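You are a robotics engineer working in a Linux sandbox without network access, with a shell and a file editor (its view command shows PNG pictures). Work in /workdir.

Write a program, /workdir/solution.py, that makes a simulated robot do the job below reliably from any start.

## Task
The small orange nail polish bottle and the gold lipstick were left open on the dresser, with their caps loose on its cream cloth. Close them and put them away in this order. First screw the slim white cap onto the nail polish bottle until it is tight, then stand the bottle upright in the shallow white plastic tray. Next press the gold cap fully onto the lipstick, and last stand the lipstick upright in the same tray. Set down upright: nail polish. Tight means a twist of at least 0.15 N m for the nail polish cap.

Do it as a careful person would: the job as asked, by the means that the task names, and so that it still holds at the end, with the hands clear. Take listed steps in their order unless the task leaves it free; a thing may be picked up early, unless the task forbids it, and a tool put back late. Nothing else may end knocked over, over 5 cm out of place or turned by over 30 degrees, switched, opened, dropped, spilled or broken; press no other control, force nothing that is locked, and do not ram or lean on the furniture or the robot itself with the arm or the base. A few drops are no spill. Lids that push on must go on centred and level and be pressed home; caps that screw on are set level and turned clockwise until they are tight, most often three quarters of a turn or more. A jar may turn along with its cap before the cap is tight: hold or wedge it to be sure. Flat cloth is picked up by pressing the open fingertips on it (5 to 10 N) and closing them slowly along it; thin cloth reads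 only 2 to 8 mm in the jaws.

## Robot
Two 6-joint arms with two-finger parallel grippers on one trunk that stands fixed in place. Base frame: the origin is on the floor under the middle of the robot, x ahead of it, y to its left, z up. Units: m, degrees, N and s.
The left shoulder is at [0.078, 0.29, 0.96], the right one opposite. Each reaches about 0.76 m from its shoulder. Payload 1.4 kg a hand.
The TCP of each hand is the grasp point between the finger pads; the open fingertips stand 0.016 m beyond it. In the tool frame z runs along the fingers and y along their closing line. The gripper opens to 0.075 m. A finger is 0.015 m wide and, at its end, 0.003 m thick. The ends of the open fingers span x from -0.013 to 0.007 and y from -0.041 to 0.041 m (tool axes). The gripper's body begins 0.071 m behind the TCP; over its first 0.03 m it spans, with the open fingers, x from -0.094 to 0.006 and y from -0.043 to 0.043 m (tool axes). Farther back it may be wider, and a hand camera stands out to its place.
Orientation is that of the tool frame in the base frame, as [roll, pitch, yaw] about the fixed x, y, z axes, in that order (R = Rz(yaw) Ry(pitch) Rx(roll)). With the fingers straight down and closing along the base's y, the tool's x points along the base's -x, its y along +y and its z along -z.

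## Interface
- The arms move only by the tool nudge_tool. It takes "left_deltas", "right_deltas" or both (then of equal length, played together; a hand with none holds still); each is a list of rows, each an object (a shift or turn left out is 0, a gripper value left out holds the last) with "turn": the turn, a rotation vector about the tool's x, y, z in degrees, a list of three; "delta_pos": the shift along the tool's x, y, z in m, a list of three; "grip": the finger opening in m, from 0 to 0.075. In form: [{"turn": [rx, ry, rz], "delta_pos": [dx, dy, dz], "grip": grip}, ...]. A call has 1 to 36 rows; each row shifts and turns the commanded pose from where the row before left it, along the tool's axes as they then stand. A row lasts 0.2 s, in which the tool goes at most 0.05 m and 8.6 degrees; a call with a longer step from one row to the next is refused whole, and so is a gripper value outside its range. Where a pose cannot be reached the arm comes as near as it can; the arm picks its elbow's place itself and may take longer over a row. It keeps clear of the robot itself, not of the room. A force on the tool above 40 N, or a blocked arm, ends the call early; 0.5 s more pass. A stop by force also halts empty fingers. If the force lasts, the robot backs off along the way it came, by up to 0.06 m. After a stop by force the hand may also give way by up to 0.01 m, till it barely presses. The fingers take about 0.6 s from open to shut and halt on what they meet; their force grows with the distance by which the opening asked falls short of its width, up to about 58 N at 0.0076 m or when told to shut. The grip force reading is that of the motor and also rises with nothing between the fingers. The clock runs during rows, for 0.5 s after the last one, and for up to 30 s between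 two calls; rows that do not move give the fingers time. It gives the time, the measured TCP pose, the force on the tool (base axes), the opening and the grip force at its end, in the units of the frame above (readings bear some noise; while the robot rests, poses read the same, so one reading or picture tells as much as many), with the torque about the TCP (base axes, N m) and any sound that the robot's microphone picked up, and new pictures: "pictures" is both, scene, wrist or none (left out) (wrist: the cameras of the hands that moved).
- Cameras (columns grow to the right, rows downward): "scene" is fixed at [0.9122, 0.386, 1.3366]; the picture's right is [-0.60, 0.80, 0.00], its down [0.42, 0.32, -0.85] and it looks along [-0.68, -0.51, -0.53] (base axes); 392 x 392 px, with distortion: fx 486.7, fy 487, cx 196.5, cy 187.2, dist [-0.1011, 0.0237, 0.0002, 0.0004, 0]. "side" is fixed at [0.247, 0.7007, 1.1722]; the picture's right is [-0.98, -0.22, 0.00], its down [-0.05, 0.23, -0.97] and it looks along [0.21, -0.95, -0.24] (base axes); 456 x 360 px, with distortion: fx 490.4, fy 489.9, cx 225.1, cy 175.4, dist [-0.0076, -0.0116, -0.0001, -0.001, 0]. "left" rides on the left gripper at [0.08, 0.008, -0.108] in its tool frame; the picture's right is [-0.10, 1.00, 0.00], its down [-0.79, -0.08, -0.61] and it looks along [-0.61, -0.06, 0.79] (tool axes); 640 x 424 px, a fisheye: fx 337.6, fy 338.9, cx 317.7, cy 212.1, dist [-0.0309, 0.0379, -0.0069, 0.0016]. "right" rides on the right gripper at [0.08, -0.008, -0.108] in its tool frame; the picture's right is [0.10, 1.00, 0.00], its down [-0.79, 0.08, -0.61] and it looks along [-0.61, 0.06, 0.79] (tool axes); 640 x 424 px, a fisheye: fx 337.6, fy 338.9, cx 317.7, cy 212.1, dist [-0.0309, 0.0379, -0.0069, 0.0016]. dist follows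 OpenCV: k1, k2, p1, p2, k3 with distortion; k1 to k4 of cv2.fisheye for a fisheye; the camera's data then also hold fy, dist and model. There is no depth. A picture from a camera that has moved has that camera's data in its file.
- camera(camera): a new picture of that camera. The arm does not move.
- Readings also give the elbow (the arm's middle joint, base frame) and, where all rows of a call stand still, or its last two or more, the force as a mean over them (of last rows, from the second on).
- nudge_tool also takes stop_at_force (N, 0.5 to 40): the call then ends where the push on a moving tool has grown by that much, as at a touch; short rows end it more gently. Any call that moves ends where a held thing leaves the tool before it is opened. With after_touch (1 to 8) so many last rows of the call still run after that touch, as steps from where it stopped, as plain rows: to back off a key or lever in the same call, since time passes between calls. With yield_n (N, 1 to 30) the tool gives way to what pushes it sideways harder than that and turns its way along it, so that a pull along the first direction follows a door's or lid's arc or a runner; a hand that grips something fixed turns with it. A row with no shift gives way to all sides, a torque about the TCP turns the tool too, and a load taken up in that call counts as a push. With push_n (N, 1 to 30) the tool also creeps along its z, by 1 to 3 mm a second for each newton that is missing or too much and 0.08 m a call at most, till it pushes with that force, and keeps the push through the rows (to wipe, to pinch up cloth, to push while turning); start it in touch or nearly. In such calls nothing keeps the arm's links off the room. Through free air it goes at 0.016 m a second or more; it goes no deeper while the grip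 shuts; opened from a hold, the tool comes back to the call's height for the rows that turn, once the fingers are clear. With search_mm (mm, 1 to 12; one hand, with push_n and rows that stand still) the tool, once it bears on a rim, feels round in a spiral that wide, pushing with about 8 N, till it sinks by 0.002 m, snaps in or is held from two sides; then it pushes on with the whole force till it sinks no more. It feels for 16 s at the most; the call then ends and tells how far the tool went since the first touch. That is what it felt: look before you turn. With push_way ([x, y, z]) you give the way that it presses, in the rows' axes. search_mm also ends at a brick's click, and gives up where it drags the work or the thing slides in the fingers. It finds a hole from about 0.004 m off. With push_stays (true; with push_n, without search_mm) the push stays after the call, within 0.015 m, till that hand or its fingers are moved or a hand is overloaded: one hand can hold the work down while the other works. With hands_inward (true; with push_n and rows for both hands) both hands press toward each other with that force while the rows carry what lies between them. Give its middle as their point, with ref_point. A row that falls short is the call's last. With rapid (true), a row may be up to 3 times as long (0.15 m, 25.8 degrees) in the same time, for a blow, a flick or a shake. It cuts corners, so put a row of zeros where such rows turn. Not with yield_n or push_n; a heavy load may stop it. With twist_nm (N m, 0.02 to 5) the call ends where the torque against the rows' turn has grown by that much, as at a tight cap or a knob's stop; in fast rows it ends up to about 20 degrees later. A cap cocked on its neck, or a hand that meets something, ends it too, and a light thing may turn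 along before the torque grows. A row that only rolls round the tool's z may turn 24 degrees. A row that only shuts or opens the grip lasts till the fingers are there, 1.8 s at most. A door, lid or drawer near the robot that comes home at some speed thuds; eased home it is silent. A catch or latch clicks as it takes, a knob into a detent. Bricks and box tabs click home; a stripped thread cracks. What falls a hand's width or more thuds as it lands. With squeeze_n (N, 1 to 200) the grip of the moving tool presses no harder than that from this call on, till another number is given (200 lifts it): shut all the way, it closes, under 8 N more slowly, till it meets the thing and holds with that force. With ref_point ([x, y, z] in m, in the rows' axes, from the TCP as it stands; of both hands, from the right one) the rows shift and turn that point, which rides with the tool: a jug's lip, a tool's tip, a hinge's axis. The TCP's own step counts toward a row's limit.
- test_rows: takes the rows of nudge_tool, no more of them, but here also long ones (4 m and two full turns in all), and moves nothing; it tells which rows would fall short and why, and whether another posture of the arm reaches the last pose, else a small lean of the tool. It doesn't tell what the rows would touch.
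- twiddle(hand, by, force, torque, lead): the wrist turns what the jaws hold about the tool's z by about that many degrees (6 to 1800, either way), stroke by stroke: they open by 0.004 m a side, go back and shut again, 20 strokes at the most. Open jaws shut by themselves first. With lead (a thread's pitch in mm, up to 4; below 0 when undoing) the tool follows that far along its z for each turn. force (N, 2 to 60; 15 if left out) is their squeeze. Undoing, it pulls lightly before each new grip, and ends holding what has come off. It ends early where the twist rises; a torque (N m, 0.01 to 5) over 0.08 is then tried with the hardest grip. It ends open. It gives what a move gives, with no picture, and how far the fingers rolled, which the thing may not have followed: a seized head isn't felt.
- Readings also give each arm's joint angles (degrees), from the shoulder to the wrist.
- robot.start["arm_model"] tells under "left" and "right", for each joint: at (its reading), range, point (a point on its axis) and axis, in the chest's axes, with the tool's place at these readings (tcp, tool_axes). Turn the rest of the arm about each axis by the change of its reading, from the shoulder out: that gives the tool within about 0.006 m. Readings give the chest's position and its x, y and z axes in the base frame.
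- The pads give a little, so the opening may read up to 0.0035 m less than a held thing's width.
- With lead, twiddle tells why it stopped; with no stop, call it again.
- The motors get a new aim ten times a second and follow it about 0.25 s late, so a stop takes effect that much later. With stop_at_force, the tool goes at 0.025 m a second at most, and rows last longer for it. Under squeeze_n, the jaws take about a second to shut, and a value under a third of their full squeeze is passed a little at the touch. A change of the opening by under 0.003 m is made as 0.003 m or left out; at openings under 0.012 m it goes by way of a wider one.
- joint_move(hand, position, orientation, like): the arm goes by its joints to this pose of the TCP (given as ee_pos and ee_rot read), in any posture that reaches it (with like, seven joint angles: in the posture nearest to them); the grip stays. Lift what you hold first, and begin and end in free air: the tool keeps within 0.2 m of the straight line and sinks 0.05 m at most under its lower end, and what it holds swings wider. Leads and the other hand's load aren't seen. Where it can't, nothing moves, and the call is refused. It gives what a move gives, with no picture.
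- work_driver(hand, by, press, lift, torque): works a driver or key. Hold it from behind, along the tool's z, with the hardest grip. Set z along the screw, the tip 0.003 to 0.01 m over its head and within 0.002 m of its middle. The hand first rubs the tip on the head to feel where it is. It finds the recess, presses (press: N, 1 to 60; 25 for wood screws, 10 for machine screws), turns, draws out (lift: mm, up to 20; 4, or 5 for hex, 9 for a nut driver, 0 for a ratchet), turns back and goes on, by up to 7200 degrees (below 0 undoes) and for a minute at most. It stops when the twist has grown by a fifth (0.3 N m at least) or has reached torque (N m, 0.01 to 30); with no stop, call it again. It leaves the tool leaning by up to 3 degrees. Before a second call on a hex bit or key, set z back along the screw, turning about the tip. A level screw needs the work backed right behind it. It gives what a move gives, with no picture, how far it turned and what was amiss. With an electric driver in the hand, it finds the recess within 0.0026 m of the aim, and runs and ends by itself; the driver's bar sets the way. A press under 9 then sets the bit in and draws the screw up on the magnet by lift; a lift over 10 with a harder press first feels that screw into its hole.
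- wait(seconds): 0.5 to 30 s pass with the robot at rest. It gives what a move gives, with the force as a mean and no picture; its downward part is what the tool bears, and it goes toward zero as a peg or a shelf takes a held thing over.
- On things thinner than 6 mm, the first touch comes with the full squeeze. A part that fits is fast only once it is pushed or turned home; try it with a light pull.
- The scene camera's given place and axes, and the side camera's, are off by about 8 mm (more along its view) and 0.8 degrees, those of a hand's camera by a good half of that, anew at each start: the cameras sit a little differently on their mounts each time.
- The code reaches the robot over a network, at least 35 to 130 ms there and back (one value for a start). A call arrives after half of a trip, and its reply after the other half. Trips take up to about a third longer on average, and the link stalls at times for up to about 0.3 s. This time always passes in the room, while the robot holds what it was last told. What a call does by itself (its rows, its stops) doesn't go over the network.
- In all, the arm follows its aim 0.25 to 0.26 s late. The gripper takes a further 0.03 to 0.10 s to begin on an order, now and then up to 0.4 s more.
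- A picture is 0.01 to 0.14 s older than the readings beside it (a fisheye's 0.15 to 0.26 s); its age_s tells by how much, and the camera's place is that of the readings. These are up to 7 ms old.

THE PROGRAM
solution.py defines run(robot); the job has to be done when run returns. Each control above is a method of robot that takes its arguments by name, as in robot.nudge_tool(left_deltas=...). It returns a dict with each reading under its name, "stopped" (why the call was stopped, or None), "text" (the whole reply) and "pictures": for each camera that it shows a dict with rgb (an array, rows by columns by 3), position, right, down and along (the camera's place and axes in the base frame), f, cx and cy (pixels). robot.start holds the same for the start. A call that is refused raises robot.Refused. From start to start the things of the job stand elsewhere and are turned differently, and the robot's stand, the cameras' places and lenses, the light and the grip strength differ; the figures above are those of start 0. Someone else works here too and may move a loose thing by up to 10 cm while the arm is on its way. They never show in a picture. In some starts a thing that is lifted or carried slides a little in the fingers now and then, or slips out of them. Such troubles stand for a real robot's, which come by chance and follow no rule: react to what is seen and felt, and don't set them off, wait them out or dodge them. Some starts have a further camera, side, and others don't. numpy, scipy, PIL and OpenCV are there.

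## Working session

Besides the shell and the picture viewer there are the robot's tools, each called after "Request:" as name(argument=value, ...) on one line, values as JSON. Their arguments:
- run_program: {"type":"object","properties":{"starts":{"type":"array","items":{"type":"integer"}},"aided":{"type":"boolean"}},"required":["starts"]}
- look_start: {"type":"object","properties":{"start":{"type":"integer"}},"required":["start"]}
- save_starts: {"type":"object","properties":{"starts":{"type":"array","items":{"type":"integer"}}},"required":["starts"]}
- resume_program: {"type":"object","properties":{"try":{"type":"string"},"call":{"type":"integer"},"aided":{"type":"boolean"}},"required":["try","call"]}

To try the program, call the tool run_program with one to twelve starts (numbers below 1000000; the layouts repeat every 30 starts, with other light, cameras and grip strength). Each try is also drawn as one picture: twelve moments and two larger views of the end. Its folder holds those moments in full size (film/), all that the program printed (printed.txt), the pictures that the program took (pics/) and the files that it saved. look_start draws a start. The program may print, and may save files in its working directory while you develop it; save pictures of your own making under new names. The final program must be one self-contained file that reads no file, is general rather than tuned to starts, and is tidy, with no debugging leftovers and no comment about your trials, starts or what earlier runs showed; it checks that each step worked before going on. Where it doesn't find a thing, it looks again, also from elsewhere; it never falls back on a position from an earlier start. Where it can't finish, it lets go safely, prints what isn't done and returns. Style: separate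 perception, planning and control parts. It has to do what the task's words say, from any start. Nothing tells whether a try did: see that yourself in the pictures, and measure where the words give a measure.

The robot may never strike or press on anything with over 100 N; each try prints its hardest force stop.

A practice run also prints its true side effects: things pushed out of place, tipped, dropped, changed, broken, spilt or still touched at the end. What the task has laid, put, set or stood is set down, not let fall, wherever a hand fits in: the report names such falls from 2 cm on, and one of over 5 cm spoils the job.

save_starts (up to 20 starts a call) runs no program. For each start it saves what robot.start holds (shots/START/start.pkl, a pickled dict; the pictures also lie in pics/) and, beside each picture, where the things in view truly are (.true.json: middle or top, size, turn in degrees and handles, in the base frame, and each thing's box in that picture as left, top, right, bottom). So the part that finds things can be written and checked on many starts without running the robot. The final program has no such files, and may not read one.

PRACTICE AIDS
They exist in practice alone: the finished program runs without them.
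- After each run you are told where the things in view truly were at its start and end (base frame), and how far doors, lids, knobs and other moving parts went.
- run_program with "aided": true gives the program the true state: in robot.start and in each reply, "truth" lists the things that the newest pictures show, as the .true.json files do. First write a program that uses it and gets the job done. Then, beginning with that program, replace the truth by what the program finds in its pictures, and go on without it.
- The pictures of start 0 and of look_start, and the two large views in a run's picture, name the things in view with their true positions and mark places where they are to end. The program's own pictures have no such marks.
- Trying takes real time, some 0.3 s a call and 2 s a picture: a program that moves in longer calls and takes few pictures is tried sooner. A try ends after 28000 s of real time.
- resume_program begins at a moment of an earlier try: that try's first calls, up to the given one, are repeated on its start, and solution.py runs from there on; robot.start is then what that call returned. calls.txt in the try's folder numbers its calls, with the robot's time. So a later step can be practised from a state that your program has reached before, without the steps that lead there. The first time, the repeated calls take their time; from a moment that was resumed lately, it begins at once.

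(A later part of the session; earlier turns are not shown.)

```bash
cd /workdir && cat src/3_finding.py
```

```text
# =============================================================================
# Perception: finding the things, the tray and the dresser's front edge
# =============================================================================

def grid(frame, half, step):
    """Points of a square in a frame's x-y plane; x grows along the rows."""
    x, y = np.meshgrid(*[np.arange(-round(half / step), round(half / step) + 1) * step] * 2)
    return place(frame, np.stack([x, y, 0 * x], axis=-1))


def rough_match(view, name, solid, middles, axis):
    """A quick measure of how well a picture shows a thing at each of many places."""
    paint, pixels = paint_image(view, name), view.project(middles)
    likely = view.shows(pixels) & (sample(paint, pixels) > 0.35)
    middles = middles[likely][:, None]
    rays = unit(middles - view.eye)
    levels = np.linspace(0.1, 0.92, 7) * solid.height
    spine, radii = middles + (levels[:, None] - solid.height / 2) * axis, solid.radius_at(levels)[:, None]
    aside, ends = unit(np.cross(rays, axis)), np.array([[-1.0], [1.0]])
    away = np.cross(axis, aside) * np.sign(-rays @ axis)[..., None]
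    rims = middles + ends * (solid.height / 2 * axis + solid.profile[[1, -2], :1] * away)
    steps, pale = [], []
    for edge, outward in ((spine + radii * aside, aside), (spine - radii * aside, -aside),
                          (rims, ends * np.cross(aside, rays))):
        pixels = view.project(np.array([edge - 3 * MM * outward, edge + 3 * MM * outward]))
        steps.append(paint_step(name, *sample(paint, pixels)).mean(axis=1))
        pale.append(sample(view.paints["pale"], pixels).min(axis=0).mean(axis=1))
    scores = np.zeros(likely.shape, np.float32)
    scores[likely] = 0.7 * np.minimum(steps[0], steps[1]) + 0.3 * steps[2]
    if solid.paint == "white":
        scores[likely] *= ramp(np.mean(pale, axis=0), 0.65, 0.95)
    if solid is SOLIDS[LIPSTICK]:
        scores[likely] *= ramp(sample(view.paints["pink"], view.project(spine[:, -2:])).max(axis=1), 0.1, 0.5)
    return scores


def fine_match(view, parts, known):
    """How well a view shows a thing and its gold cap, given as (name, pose) pairs; nothing if it is much hidden."""
    matches = []
    for name, where in parts[:1] + [part for part in parts[1:] if part[0] == GOLD_CAP]:
        others = known + [part for part in parts if part[0] != name]
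        outline, share = solid_outline(view, name, where, others, 2 * MM)
        if share > (0.75 if len(parts) == 1 else 0.3):
            matches.append(best_shift(outline, name, 3 * np.eye(2))[1])
        elif not matches:
            break
    return matches


def search(views, name, riders, near, half, axes, known):
    """The pose at which several views show a thing best, resting on a level square, and how well.

    riders and known list (name, pose) pairs: of its cap in its own frame, and of the things that it is not to be
    taken for. In a single view, whose tilt may be some degrees off, the thing's size tells how far away it is.
    """
    solid, peaks = CAPPED_LIPSTICK if name == LIPSTICK and riders else SOLIDS[name], []
    bodies = [place(there, SOLIDS[other].corners(1 * MM)) for other, there in known if other in SOLIDS]
    frees, floor = [1 - view.cover(bodies) for view in views], grid(pose(near), half, 3 * MM)
    for axis in axes:
        middles = floor + UP * (axis[2] * solid.height / 2 + np.hypot(*axis[:2]) * solid.radius)
        scores = [rough_match(view, name, solid, middles, axis) * sample(free, view.project(middles))
                  for view, free in zip(views, frees)]
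        total = sum(cv2.dilate(score, np.ones((3, 3))) for score in scores) + 0.2 * sum(scores)
        tops = (total == cv2.dilate(total, np.ones((9, 9)))) & (total > 0.3)
        peaks += [(score, middle, axis) for score, middle in zip(total[tops], middles[tops])]
    best, eye = (None, 0), views[-1].eye
    for _, peak, axis in sorted(peaks, key=lambda peak: -peak[0])[:8 + len(axes) // 2]:
        for middle in eye + np.outer(1.07 ** np.arange(-4, 5) if len(views) == 1 else 1, peak - eye):
            where = pose(middle - axis * solid.height / 2, axes_along(axis) @ rotation(UP * azimuth_of(axis)))
            parts = [(name, where)] + [(rider, where @ seat) for rider, seat in riders]
            around = grid(pose(middle), 4 * MM, 2 * MM)
            scores = [(np.mean(matches) + rough_match(view, name, solid, around, axis).max()) / 2
                      for view in views if (matches := fine_match(view, parts, known))]
            if len(scores) >= min(2, len(views)):
                best = max(best, (where, np.mean(scores)), key=lambda entry: entry[1])
    return best


def tilted_axes(*tilts):
    """Directions all round, about ten degrees apart, at these angles (degrees) from the upright."""
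    return [UP * np.cos(tilt) + heading(azimuth) * np.sin(tilt) for tilt in np.array(tilts) * DEG
            for azimuth in np.linspace(0, 2 * np.pi, max(1, round(36 * np.sin(tilt))), endpoint=False)]


def rolled(image, rows, columns):
    """The image with each pixel replaced by the one so many rows and columns on."""
    return np.roll(image, (-rows, -columns), (0, 1))


def from_above(view, frame, half, step):
    """A square of a plane as a view shows it; the layers are brightness (log), paleness and whether it is seen."""
    pixels = view.project(grid(frame, half, step))
    light = np.log(sample(view.rgb, pixels).sum(axis=-1) + 30)
    return np.dstack([light, sample(view.paints["pale"], pixels), view.shows(pixels, 8)]).astype(np.float32)


def turned_layers(image, degrees):
    size = len(image)
    return cv2.split(cv2.warpAffine(image, cv2.getRotationMatrix2D((size // 2, size // 2), degrees, 1), (size, size)))


def find_tray(views, near, reach, turn=90):
    """The tray's pose, within reach and so many degrees' turn of the pose near, and how well its bright rim shows."""
    step, half, centre, best = 2 * MM, reach + 0.105, shifted(near, UP * Tray.HEIGHT), (None, 0)
    images = [from_above(view, centre, half, step) for view in views]
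    allowed = np.linalg.norm(grid(pose(), half, step), axis=-1) < reach
    length, width = np.round(Tray.HALF / step).astype(int)
    for yaw in np.arange(-turn, turn + 1, 2.5):
        layers, score = [turned_layers(image, yaw) for image in images], 1
        count = sum(shown for _, _, shown in layers) + 0.1
        for down, right in ((1, 0), (-1, 0), (0, 1), (0, -1)):
            rim = 0.03
            for light, pale, shown in layers:
                drop = light - 0.7 * rolled(light, 2 * down, 2 * right) - 0.3 * rolled(light, -2 * down, -2 * right)
                rim += shown * cv2.dilate(pale * ramp(drop, 0.02, 0.15), np.ones((3, 1) if down else (1, 3)))
            side = (2 * length - 7, 1) if down else (1, 2 * width - 7)
            score *= rolled(cv2.blur(rim / count, side, borderType=cv2.BORDER_CONSTANT), down * width, right * length)
        floor = cv2.blur((sum(pale * shown for _, pale, shown in layers) + 0.1) / count, (2 * length - 3, 2 * width - 3))
        score = cv2.blur(np.maximum(score, 0) ** 0.25 * floor, (3, 3)) * allowed
        if score.max() > best[1]:
            y, x = (np.array(np.unravel_index(score.argmax(), score.shape)) - len(score) // 2) * step
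            best = centre @ pose(axes=rotation(UP * yaw * DEG)) @ pose([x, y, -Tray.HEIGHT]), score.max()
    return best


def find_hem(views, near):
    """A frame on the cloth's hem that faces the robot (x points onto the cloth), and how well the hem shows."""
    step, half, best = 3 * MM, 0.3, (None, 0)
    images = [from_above(view, pose(near), half, step) for view in views]
    for azimuth in azimuth_of(near) / DEG + np.arange(-75, 76):
        drops, count = 0, 0.1
        for light, pale, shown in (turned_layers(image, azimuth) for image in images):
            both = shown[:, 6:] * shown[:, :-6]
            drops, count = drops + both * pale[:, 6:] * ramp(light[:, 6:] - light[:, :-6], 0.1, 0.8), count + both
        hem = np.convolve((drops / count)[45:-45, :len(count) // 2].mean(axis=0), np.ones(5) / 5, "same")
        if hem.max() > best[1]:
            best = pose(near, rotation(UP * azimuth * DEG)) @ pose([(hem.argmax() + 3) * step - half, 0, 0]), hem.max()
    return best


class Eyes:
    """Takes pictures with the hands' cameras and keeps the tracker up to date."""

    WORKSPACE = np.array([0.5, -0.03, 0.0]), 0.35
    WOOD_RIM = 0.025
    FOUND = 0.74

    def __init__(self, robot, tracker):
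        self.robot, self.tracker, self.views = robot, tracker, []
        self.missed, self.lost = dict.fromkeys(SOLIDS, 2), set()

    def look(self, side, names=tuple(SOLIDS), backdrop=None):
        """Take a picture and follow the named things in it; return those that were seen where expected."""
        tracker = self.tracker
        view = tracker.view(side, self.robot.camera(camera=side)["pictures"][side])
        if backdrop:
            view.fade_backdrop(backdrop)
        self.views = [old for old in self.views[-3:] if np.linalg.norm(old.eye - view.eye) > 0.03] + [view]
        matches = tracker.follow(view, [name for name in tracker.solids if name in names and not self.is_lost(name)])
        for name, match in matches.items():
            self.missed[name] = 0 if tracker.is_seen(name, match) else self.missed[name] + 1
        return [name for name in matches if not self.missed[name]]

    def is_lost(self, name):
        return name in self.lost or self.tracker.carrier(name) in self.lost

    def last_views(self, count=4):
        return [self.tracker.review(view) for view in self.views[-count:-1]] + self.views[-1:]

    def shows(self, name, where, height):
        """Whether the last view shows the paint of a thing at this pose, at some height of its near side."""
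        view, solid = self.views[-1], SOLIDS[name]
        near_side = azimuth_of(place(inverse(where), view.eye)) + np.array([-40, 0, 40]) * DEG
        rim = place(where, [UP * height + solid.radius_at(height) * heading(angle) for angle in near_side])
        return sample(view.paints[solid.paint], view.project(rim)).max() > 0.6

    def shows_neck(self):
        return self.shows(BOTTLE, self.tracker[BOTTLE], SOLIDS[BOTTLE].height - 1 * MM)

    def find_missed(self):
        """Search the last views for the things that were missed.

        The faint white cap may be missed once. A cap waits for its base, which is easier to tell.
        """
        for name in SOLIDS:
            if name in BASES and self.missed[BASES[name]]:
                continue
            if self.missed[name] > (name == WHITE_CAP) and self.tracker.things.get(name, [TABLE])[0] == TABLE:
                self.find(name)

    def whereabouts(self, name, half):
        """The middle and half the side of the square of the dresser top in which a thing can be."""
        near, half = (self.tracker[name][:3, 3], half) if name in self.tracker.things else self.WORKSPACE
        return np.r_[near[:2], self.tracker.table_height], half

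    def find(self, name, tilts=(0,)):
        """Search the last views for a thing; it takes several if that is the faint white cap or may be tilted."""
        tracker, several = self.tracker, name == WHITE_CAP or len(tilts) > 1
        views, load = self.last_views(3 if several else 1), tracker.load(name)
        if several and len(views) < 2:
            return
        known = [(other, tracker[other]) for other in tracker.things
                 if other not in (FRONT, name, *load) and not self.missed.get(other) and not self.is_lost(other)]
        riders = [(cap, inverse(tracker[name]) @ tracker[cap]) for cap in load]
        where, score = search(views, name, riders, *self.whereabouts(name, 0.18), tilted_axes(*tilts), known)
        if score > self.FOUND:
            if is_upright(where):
                tracker.sight(name, views[-1].side, where, spread(12, 12, 12, 0.1, 0.1, 0.1) / len(views))
                tracker.ground(name)
            else:
                tracker.sight(name, views[-1].side, where, spread(3, 4, 4, 8, 2 + 12 * where[2, 2], 0.1))
            tracker.follow(views[-1], [name, *load])
            self.missed[name] = 0
            self.lost.discard(name)

    def note(self, landmark, where):
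        self.tracker.sight(landmark, self.views[-1].side, where, spread(1, 1, 1, 0.1, 0.1, 0.1))
        return True

    def find_tray(self):
        """Search the last views for the tray; tell whether it was found."""
        near, half = self.whereabouts(TRAY, 0.22)
        where, score = find_tray(self.last_views(), pose(near), half - 0.105)
        return score > 0.52 and self.note(TRAY, where)

    def sees_tray(self):
        """Whether the last view shows the tray about where it is expected."""
        where, score = find_tray(self.views[-1:], self.tracker[TRAY], 0.014, 5)
        return score > 0.42 and self.note(TRAY, where)

    def find_front(self):
        """Search the last views for the cloth's hem, which runs along the dresser's front edge."""
        near = np.mean([self.tracker[name][:3, 3] for name in self.tracker.solids], axis=0)
        where, score = find_hem(self.last_views(), near)
        if score > 0.4:
            self.note(FRONT, where @ pose([-self.WOOD_RIM, 0, 0]))
```

```bash
cd /workdir && cat src/2_tracker.py; cat sim.py; cat s1.py
```

```text
# =============================================================================
# Perception: where the hands and the things truly are
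# =============================================================================

def spread(*millimetres_and_degrees):
    return np.array(millimetres_and_degrees) * ([MM] * 3 + [DEG] * 3)


class Tracker:
    """An iterated Kalman filter over the arms' errors and the things' poses.

    Each arm has offsets of its joints, an offset of its camera's mount and
    some play that changes as it moves. Each thing has a pose on a carrier:
    the dresser top, a hand or another thing. The measurements are edges of
    the things and of the fingers in the hands' pictures.
    """

    JOINT_OFFSETS = np.array([0.6, 2, 2, 3.5, 2, 3]) * DEG
    MOUNT = spread(4, 4, 4, 0.3, 0.3, 0.3)
    PLAY = spread(1.5, 1.5, 1.5, 0.25, 0.25, 0.25)
    STANDING = spread(20, 20, 0.2, 0.1, 0.1, 0.1)
    CREEP = spread(0.1, 0.1, 0.05, 0.02, 0.02, 0)
    HELD_CREEP = spread(0.3, 0.3, 0.3, 0.5, 0.5, 0)
    SHARED_EDGE_NOISE = np.array([0.3, 0.3, 0.5])
    SEEN, SEEN_IN_HAND = 0.42, 0.33

    def __init__(self, start):
        self.arms, self.blocks, sigmas = {side: Arm(start, side) for side in (LEFT, RIGHT)}, {}, []
        for key, sigma in ([((side, "joints"), self.JOINT_OFFSETS) for side in self.arms]
                           + [((side, "mount"), self.MOUNT) for side in self.arms]
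                           + [((side, "play"), self.PLAY) for side in self.arms]
                           + [(TABLE, [0.05])] + [(name, self.STANDING) for name in (*SOLIDS, TRAY, FRONT)]):
            self.blocks[key] = slice(len(sigmas), len(sigmas) + len(sigma))
            sigmas += list(sigma)
        self.state, self.covariance = np.zeros(len(sigmas)), np.diag(np.square(sigmas))
        self.state[self.blocks[TABLE]] = 0.8
        self.things, self.joints, self.openings, self.tints = {}, {}, {}, {}
        self.mounts = {side: inverse(read_pose(start, side)) @ View(start["pictures"][side], side).pose
                       for side in self.arms}
        self.read(start)

    def read(self, reply):
        """Take over the arms' readings; the play changes as the arms move."""
        for side, arm in self.arms.items():
            rough = np.array(reply[side + "_joint angles"])[Arm.JOINTS] * DEG
            q = arm.solve(read_pose(reply, side), rough)[0]
            travel = np.abs(q - self.joints.get(side, q)).max()
            keep = np.exp(-travel / (40 * DEG) - 0.02 * (travel > 0.1 * DEG))
            block = self.blocks[side, "play"]
            self.state[block] *= keep
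            self.covariance[block] *= keep
            self.covariance[:, block] *= keep
            self.loosen((side, "play"), self.PLAY * np.sqrt(1 - keep ** 2))
            self.joints[side], self.openings[side] = q, reply[side + "_width"]

    def loosen(self, key, sigma):
        block = self.blocks[key]
        self.covariance[block, block] += np.diag(np.square(sigma))

    def put(self, name, carrier, where, sigma):
        """Note that a thing is at about this pose and rides on that carrier."""
        block = self.blocks[name]
        self.things[name] = carrier, inverse(self.poses()[carrier]) @ where
        self.state[block] = self.covariance[block] = self.covariance[:, block] = 0
        self.loosen(name, sigma)

    def hand_over(self, name, carrier, sigma):
        """Note that a thing now rides on another carrier, and may have moved by about sigma."""
        block, slopes, where = self.blocks[name], self.slopes(), self[name]
        twists = (slopes[name] - slopes[carrier]).T
        change = np.eye(len(self.state))
        change[block] = np.c_[(twists[:, :3] + np.cross(twists[:, 3:], where[:3, 3])) @ where[:3, :3],
                              twists[:, 3:] @ where[:3, :3]].T
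        self.covariance = change @ self.covariance @ change.T
        self.things[name], self.state[block] = (carrier, inverse(self[carrier]) @ where), 0
        self.loosen(name, sigma)

    def seat(self, name, carrier, height, sigma):
        """Note that a thing has come to rest upright on a carrier, at this height on it."""
        self.hand_over(name, carrier, sigma)
        self.things[name] = carrier, pose([*self.things[name][1][:2, 3], height])
        known = np.arange(len(self.state))[self.blocks[name]][2:]
        self.covariance[known] = self.covariance[:, known] = 0
        self.covariance[known, known] = np.square(self.STANDING[2:])

    def insist(self, name, rows, misses):
        """Update the filter with the knowledge that some lengths are nil; rows tell how they go with a thing's pose."""
        slopes = np.zeros((len(rows), len(self.state)))
        slopes[:, self.blocks[name]] = rows
        doubt = slopes @ self.covariance @ slopes.T + np.eye(len(rows)) * (0.3 * MM) ** 2
        gain = self.covariance @ slopes.T @ np.linalg.inv(doubt)
        self.state -= gain @ misses
        self.covariance -= gain @ slopes @ self.covariance

    def sight(self, name, side, where, sigma):
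        """Note a pose on the dresser such that it shares later corrections of the camera that saw it."""
        self.put(name, side, where, sigma)
        self.hand_over(name, TABLE, np.zeros(6))

    def floor_at(self, point):
        """The height of the cloth, or of the tray's floor, under a point."""
        in_tray = TRAY in self.things and Tray.beyond_wall(place(inverse(self[TRAY]), point)) < 0
        return self.table_height + Tray.FLOOR * in_tray

    def ground(self, name):
        """Note that a thing that has just been sighted stands upright on the floor under it."""
        height = self.floor_at(self.middle(name)) - self.table_height
        self.insist(name, np.eye(6)[2:3], self.things[name][1][2:3, 3] - height)
        self.seat(name, TABLE, height, np.zeros(6))

    def pinch(self, name, side):
        """Note that a hand has shut on a thing, whose axis is thus midway between the pads."""
        self.hand_over(name, side, spread(1, 1, 1.5, 1.5, 1.5, 0.1))
        block, seat = self.blocks[name], self.things[name][1]
        closing, points = seat[1, :3], np.outer([0.25, 0.75], UP * SOLIDS[name].height)
        for motion in (np.r_[closing, 0, 0, 0] * 5 * MM, np.r_[0, 0, 0, np.cross(UP, closing)] * closing[2]):
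            self.covariance[block, block] += np.outer(motion, motion)
        self.insist(name, np.c_[[closing, closing], np.cross(points, closing)], place(seat, points)[:, 1])

    @property
    def solids(self):
        return [name for name in SOLIDS if name in self.things]

    def carrier(self, name):
        return self.things[name][0]

    def load(self, carrier):
        """The things that ride on a carrier, and those that ride on them."""
        riders = [name for name in self.solids if self.carrier(name) == carrier]
        return riders + [name for rider in riders for name in self.load(rider)]

    def poses(self, state=None):
        """The true poses of the dresser top, the tools, their cameras and the known things."""
        state = self.state if state is None else state
        out = {TABLE: pose(UP * state[self.blocks[TABLE]])}
        for side, arm in self.arms.items():
            joints, mount, play = (state[self.blocks[side, part]] for part in ("joints", "mount", "play"))
            out[side] = arm.forward(self.joints[side] + joints) @ offset(play)
            out[side, "camera"] = out[side] @ self.mounts[side] @ offset(mount)
        for name in sorted(self.things, key=lambda n: self.things[n][0] in SOLIDS):
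            carrier, seat = self.things[name]
            out[name] = out[carrier] @ seat @ offset(state[self.blocks[name]])
        return out

    def __getitem__(self, key):
        return self.poses()[key]

    def middle(self, name):
        return place(self[name], UP * SOLIDS[name].height / 2)

    @property
    def table_height(self):
        return self.state[self.blocks[TABLE]][0]

    def joints_for(self, side, goal, near, margin=2 * DEG):
        """The joint readings at which the tool is truly at goal, and by how much they miss it."""
        offsets, play = (self.state[self.blocks[side, part]] for part in ("joints", "play"))
        return self.arms[side].solve(goal @ inverse(offset(play)), near, margin, offsets)

    def slopes(self):
        """For each pose, its twist about the base's origin per unit of each state variable."""
        backs = {key: inverse(p) for key, p in self.poses().items()}
        slopes = {key: np.zeros((6, len(self.state))) for key in backs}
        for i, nudge in enumerate(np.eye(len(self.state)) * 1e-6):
            for key, p in self.poses(self.state + nudge).items():
                m = p @ backs[key]
                slopes[key][:, i] = np.r_[m[:3, 3], m[2, 1], m[0, 2], m[1, 0]] / 1e-6
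        return slopes

    def view(self, side, picture):
        """Take in a picture; the fingers' edges in it tell how the camera sits on the hand."""
        first = side not in self.tints
        view = View(picture, side, self.tints.get(side))
        self.tints[side], view.joints = view.tint, self.joints[side]
        if first:
            shift = finger_shift(view, self.aim(view)[side], self.openings[side])
            self.state[self.blocks[side, "mount"]][:3] += shift @ self.mounts[side][:3, :3]
        self.fit(view, [side], (4, 3, 2, 2) if first else (2, 2), self.state)
        return view

    def aim(self, view):
        """Give a view the best known pose of its camera; return all poses."""
        poses, side = self.poses(), view.side
        view.pose = poses[side, "camera"]
        other = view.cover(hand_corners(poses[OTHER[side]], self.openings[OTHER[side]]))
        view.hidden = finger_mask(view, poses[side], self.openings[side]) + cv2.dilate(other, np.ones((5, 5)))
        return poses

    def review(self, view):
        """Give an older view the pose that its camera had, by what is now known of the arm."""
        joints, mount = (self.state[self.blocks[view.side, part]] for part in ("joints", "mount"))
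        view.pose = self.arms[view.side].forward(view.joints + joints) @ self.mounts[view.side] @ offset(mount)
        return view

    def outline(self, view, name, poses, step=1.2 * MM):
        others = [(other, poses[other]) for other in self.things if other not in (name, FRONT)]
        return solid_outline(view, name, poses[name], others, step)

    def measure(self, view, key, poses, reach):
        """The outline of a hand's fingers or of a thing, the distances to the picture's edges and their weight matrix."""
        if key in self.arms:
            outline = finger_outline(view, poses[key], self.openings[key])
            distances, clear = outline.edges(reach, 1.0, 20)
        else:
            outline = self.outline(view, key, poses)[0]
            distances, clear = outline.edges(reach, 0.4, 6)
            clear *= ramp(outline.beside(paint_image(view, key), -3), 0.05, 0.3)
        weights = np.diag(clear / (1 + (4 * distances / reach) ** 2))
        shared = np.c_[outline.across, np.ones(len(clear))]
        ties = np.linalg.inv(shared.T @ weights @ shared + np.diag(self.SHARED_EDGE_NOISE ** -2))
        return outline, distances, weights - weights @ shared @ ties @ shared.T @ weights

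    def fit(self, view, keys, reaches, guess):
        """Update the filter with the edges of these hands or things, starting from a guess of the state."""
        prior, slopes, information = self.state.copy(), self.slopes(), scaled_inverse(self.covariance)
        self.state = guess.copy()
        for reach in reaches:
            poses, total, pull = self.aim(view), information.copy(), information @ (prior - self.state)
            for key in keys:
                outline, distances, weights = self.measure(view, key, poses, reach)
                rows = outline.rows() @ (slopes[key] - slopes[view.side, "camera"])
                total += rows.T @ weights @ rows
                pull += rows.T @ weights @ distances
            self.covariance = scaled_inverse(total)
            self.state += self.covariance @ pull
        self.aim(view)

    def is_seen(self, name, match):
        """Whether an outline matches well enough; the fingers shade and hide much of a held thing."""
        return match > (self.SEEN_IN_HAND if self.carrier(name) in self.arms else self.SEEN)

    def spot(self, view, names):
        """Find the things' outlines one by one, each near where the ones before let it be expected.

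        Returns the state that this suggests and how well each thing matched; hidden ones are left out.
        """
        prior, covariance, slopes, matches = self.state.copy(), self.covariance, self.slopes(), {}
        for name in [n for n in SOLIDS if n in names]:
            outline, share = self.outline(view, name, self.aim(view), 2 * MM)
            if share > 0.3:
                across = outline.across
                rows = outline.rows() @ (slopes[name] - slopes[view.side, "camera"])
                rows = np.linalg.solve(across.T @ across + 0.1 * np.eye(2), across.T @ rows)
                doubt = rows @ covariance @ rows.T + np.eye(2)
                shift, matches[name] = best_shift(outline, name, doubt + np.eye(2))
                if self.is_seen(name, matches[name]):
                    gain = covariance @ rows.T @ np.linalg.inv(doubt)
                    self.state, covariance = self.state + gain @ shift, covariance - gain @ rows @ covariance
        guess, self.state = self.state, prior
        return guess, matches

    def check_grip(self, view, name):
        """Allow for a slide or turn of a held thing between the pads, if that fits the view clearly better."""
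        covariance, match = self.covariance.copy(), self.spot(view, [name])[1].get(name, 1)
        seat, block = inverse(self[self.carrier(name)]) @ self[name], self.blocks[name]
        closing, grip = seat[1, :3], inverse(seat)[:3, 3]
        for motion in (np.r_[UP, 0, 0, 0] * 8 * MM, np.r_[np.cross(closing, UP), 0, 0, 0] * 3 * MM,
                       np.r_[np.cross(grip, closing), closing] * 5 * DEG):
            self.covariance[block, block] += np.outer(motion, motion)
        if self.spot(view, [name])[1].get(name, 0) < max(match + 0.15, 0.5):
            self.covariance = covariance

    def shows_slides(self, view, name):
        """Whether a view can tell a slide: not of the faint cap from afar, nor of gold on gold."""
        if name == GOLD_CAP:
            return np.linalg.norm(self.middle(GOLD_CAP) - self.middle(LIPSTICK)) > 0.05
        return name != WHITE_CAP or self.carrier(name) == view.side

    def follow(self, view, names):
        """Follow the named things in a view; return how well each was seen, unless it was hidden."""
        for name in names:
            held = self.carrier(name) in self.arms
            self.loosen(name, self.HELD_CREEP if held else self.CREEP)
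            if held and self.shows_slides(view, name):
                self.check_grip(view, name)
        guess, matches = self.spot(view, names)
        self.fit(view, [name for name in matches if self.is_seen(name, matches[name])], (4, 4, 3, 2, 2), guess)
        return matches


def scaled_inverse(matrix):
    scale = np.outer(*[np.diag(matrix) ** -0.5] * 2)
    return np.linalg.inv(matrix * scale) * scale


def read_pose(reply, side):
    axes = Rotation.from_euler("xyz", reply[side + "_ee_rot"], degrees=True).as_matrix()
    return pose(reply[side + "_ee_pos"], axes)


# kinematics-only rehearsal of the job on saved layouts
from lg import *
import lay,time
def P(p): return '(%.0f %.0f %.0f az%.0f p%.0f)' % (*(p[:3, 3] * 1e3), hand_azimuth(p) / DEG, np.degrees(np.arccos(-p[2, 2])))
class Fake:
    Refused=RuntimeError
    def __init__(s,n,verbose):
        s.start=pickle.load(open(f'shots/{n%30}/start.pkl','rb')); s.d,s.o,s.x,s.y=lay.full(n) if n<1000 else lay.rand(n); s.verbose=verbose; s.off={h:lay.offsets(n,h) for h in(LEFT,RIGHT)}
        s.arms={h:Arm(s.start,h) for h in(LEFT,RIGHT)}; s.aim={h:read_pose(s.start,h) for h in s.arms}
        s.q={h:a.solve(s.aim[h],np.array(s.start[h+'_joint angles'])[Arm.JOINTS]*DEG)[0] for h,a in s.arms.items()}; s.w={h:0.075 for h in s.arms}; s.t=0; s.worst={}; s.step=''
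    def rec(s,k,v):
        if v<s.worst.get(k,(9,))[0]: s.worst[k]=(v,s.step+' '+getattr(s,'at',''))
    def check(s,h,room):
        s.at=h[0]+P(s.arms[h].forward(s.q[h]+s.off[h]))
        tool=s.arms[h].forward(s.q[h]+s.off[h]); pts,r=placed_balls(tool,room.balls,room.base); X=(pts-s.o)@s.x; I=0.24-(pts-s.o)@s.y; Z=pts[:,2]-0.802
        s.rec('flow',(outside(np.abs(X-0.05)-0.09,0.186-I,0.13-Z,Z-0.32)-r).min()); s.rec('box',(outside(np.hypot(X,I-0.24)-0.062,Z-0.16)-r).min())
        s.rec('lamp',(outside(np.hypot(X-0.303,I-0.341)-0.128,0.22-Z)-r).min()); s.rec('top',(outside(-I,Z)-r).min())
        s.rec('beam',(outside(pts[:,0]-0.15,pts[:,2]-0.835)-r).min())
        d,k=room.other_points.query(pts); near=(d-r-room.other_radii[k]); s.rec('hand',near[(pts-tool[:3,3])@tool[:3,2]<-0.04].min())
        if TRAY in room.frames: l=place(room.frames[TRAY],pts); s.rec('tray',(outside(np.abs(Tray.beyond_wall(l))-0.001,l[:,2]-0.035)-r).min())
        for n,f in room.frames.items():
            if n in SOLIDS and n not in s.work: l=place(f,pts); s.rec('thing',(outside(np.hypot(l[:,0],l[:,1])-SOLIDS[n].radius,l[:,2]-SOLIDS[n].height)-r).min())
    def nudge_tool(s,**k):
        for h,a in s.arms.items():
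            rows=k.get(h+'_deltas',[])
            if len(rows)>4: room=Room(s.job.tracker,h)
            for i,r in enumerate(rows):
                s.aim[h]=s.aim[h]@offset(np.r_[r['delta_pos'],np.array(r['turn'])*DEG]); q,miss=a.solve(s.aim[h],s.q[h]); s.rec('miss',-miss)
                sl=np.array([0.2,0.8,0.5,0.35,0.3,0.2])*DEG; s.q[h]=np.clip(s.q[h],q-sl,q+sl); s.t+=0.2
                if 'grip' in r: s.w[h]=r['grip'] or s.width(h)
                if len(rows)>4 and i%2 and not s.contact: s.check(h,room)
        return s.reply()
    def width(s,h):
        T=s.job.tracker; return max(2*SOLIDS[n].radius_at(l[2]) for n in SOLIDS for l in [place(inverse(T[n]),T[h][:3,3])] if np.hypot(*l[:2])<0.02)
    def wait(s,**k): return s.reply()
    def reply(s):
        o=dict(stopped=None,text=''); s.t+=0.65
        for h,a in s.arms.items():
            p=a.forward(s.q[h]); o.update({h+'_ee_pos':p[:3,3],h+'_ee_rot':Rotation.from_matrix(p[:3,:3]).as_euler('xyz',degrees=True),h+'_joint angles':np.insert(s.q[h]/DEG,2,0),h+'_width':s.w[h],h+'_torque':np.array([0,0,(1 if h==RIGHT else -1)*0.5*(s.rolled>4.7)]),h+'_ft_force':np.zeros(3)})
        return o
    rolled=0; contact=False; work=()
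def simulate(n,verbose=False,moved={}):
    F=Fake(n,verbose); job=F.job=Job(F); T=job.tracker; d=F.d
    def look(side,names=tuple(SOLIDS),b=None):
        if not T.things:
            T.state[T.blocks[LEFT,'joints']]=F.off[LEFT]; T.state[T.blocks[RIGHT,'joints']]=F.off[RIGHT]; T.state[T.blocks[TABLE]]=0.802; sg=T.STANDING
            for k,t in TN.items(): T.put(k,TABLE,pose([*(F.o+moved[k][0]*F.x+(0.24-moved[k][1])*F.y if k in moved else d[t]['centre'])[:2],0.802]),sg); job.eyes.missed[k]=0
            T.put(TRAY,TABLE,pose([*d['pod tray']['centre'][:2],0.802],rotation(UP*d['pod tray']['yaw']*DEG)),sg)
            T.put(FRONT,TABLE,pose(F.o+0.24*F.y+0.25*F.x+UP*0.802,rotation(UP*azimuth_of(-F.y))),sg)
        job.eyes.views=[None]; return list(names)
    job.eyes.look=look; job.eyes.views=[None]; job.eyes.shows=lambda *a:False; job.eyes.find_tray=job.eyes.sees_tray=lambda *a:True
    def roll(h,start,a,b): F.rolled+=max(0,b-a); _roll(h,start,a,b)
    def sink(h,goal,fall,lift_first=True):
        low=min([(goal@inverse(h.pose)@T[k])[2,3] for k in T.load(h.side)]+[1])-0.802
        F.contact=low<0.002; _sink(h,shifted(goal,UP*max(0,-low)),fall,lift_first); F.contact=False
    def best(room,o,purpose,*a):
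        t=time.time(); r=_best(room,o,purpose,*a); c=room.crowding(r); F.step=F.step.split(':')[0]+':'+room.side[0]+purpose[:4]
        if verbose or c>0.35: print('  ',F.step,purpose,P(r),'x%.0f in%.0f'%((r[:3,3]-F.o)@F.x*1e3,240-(r[:3,3]-F.o)@F.y*1e3),'crowd %.2f'%c,np.array(list(room.gaps(r))).round(1),'%.1fs'%(time.time()-t))
        return r
    Hand.roll,Hand.sink,Room.best=roll,sink,best; Hand.press=lambda h,*a,**k:setattr(h,'snapped',SNAP.pop(0) if SNAP else True)
    for name,f in _steps.items():
        def g(f=f,name=name): F.step=name; F.work=(BOTTLE,WHITE_CAP) if name in('cap_bottle','screw','stow_bottle') else (LIPSTICK,GOLD_CAP); return f(job)
        setattr(job,name,g)
    import io,contextlib
    job.PATIENCE=1
    with contextlib.redirect_stdout(io.StringIO()) as so: job.run()
    print(so.getvalue().replace('Done.\n',''),end='')
    print(n,'t%.0f'%F.t,' '.join('%s %.0f(%s)'%(k,v*1e3,st) for k,(v,st) in F.worst.items() if v<dict(miss=-0.001,top=0.004).get(k,0.014)))
_roll,_sink,_best=Hand.roll,Hand.sink,Room.best; SNAP=[]
_steps={n:getattr(Job,n) for n in('survey','cap_bottle','screw','stow_bottle','cap_lipstick','press','stow_lipstick')}
if __name__=='__main__':
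    v='v' in sys.argv
    for n in [int(a) for a in sys.argv[1:] if a.isdigit()]:
        SNAP[:]=[False]*('nosnap' in sys.argv); simulate(n,v)
# replay surveys: search scores for true/false candidates with the current matcher
from lg import *
from ov import tracker_at
for r in sorted(glob.glob('runs/02[678]_*'))[int(sys.argv[1])::2]:
    r=os.path.basename(r); L=load(r); T=Tracker(L[0][3]); pics=iter([])
    class Rb:
        def camera(s,camera): return s.o
    rb=Rb(); E=Eyes(rb,T); out=[]; truth={}
    def spy(v,name,*a,f=search):
        w,s=f(v,name,*a)
        if w is not None and s>0.5 and name==WHITE_CAP: out.append('%s%d:%.2f%s'%(name[0].upper() if name!=BOTTLE else 'B',len(v),s,'' if TN[name] in truth and np.linalg.norm(w[:2,3]-truth[TN[name]][:2])<0.07 else '!FALSE'))
        return w,s
    keep=search; globals()['search']=spy
    import lg; lg.search=spy
    for n,name,kw,o in L[:10]:
        for t in o.get('truth') or []:
            if 'centre' in t: truth[t['name']]=np.array(t['centre'])
    for n,name,kw,o in L[1:10]:
        if name=='nudge_tool': T.read(o)
        elif kw['camera']==LEFT: rb.o=o; E.look(LEFT); E.find_missed(); out.append('|')
    lg.search=search=keep
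    for vs in (E.last_views(),):
        near,half=E.whereabouts(TRAY,0.22); w,sc=find_tray(vs,pose(near),half-0.105); out.append('T%.2f/%.0f'%(sc,1e3*np.linalg.norm((w[:3,3]-T.middle(BOTTLE)-truth['pod tray']+truth[TN[BOTTLE]])[:2])))
        out.append('H%.2f'%find_hem(vs,np.mean([T[k][:3,3] for k in T.solids],0))[1])
    print(r[1:3],r[9:],*out,{k[0]:v for k,v in E.missed.items() if v})
```

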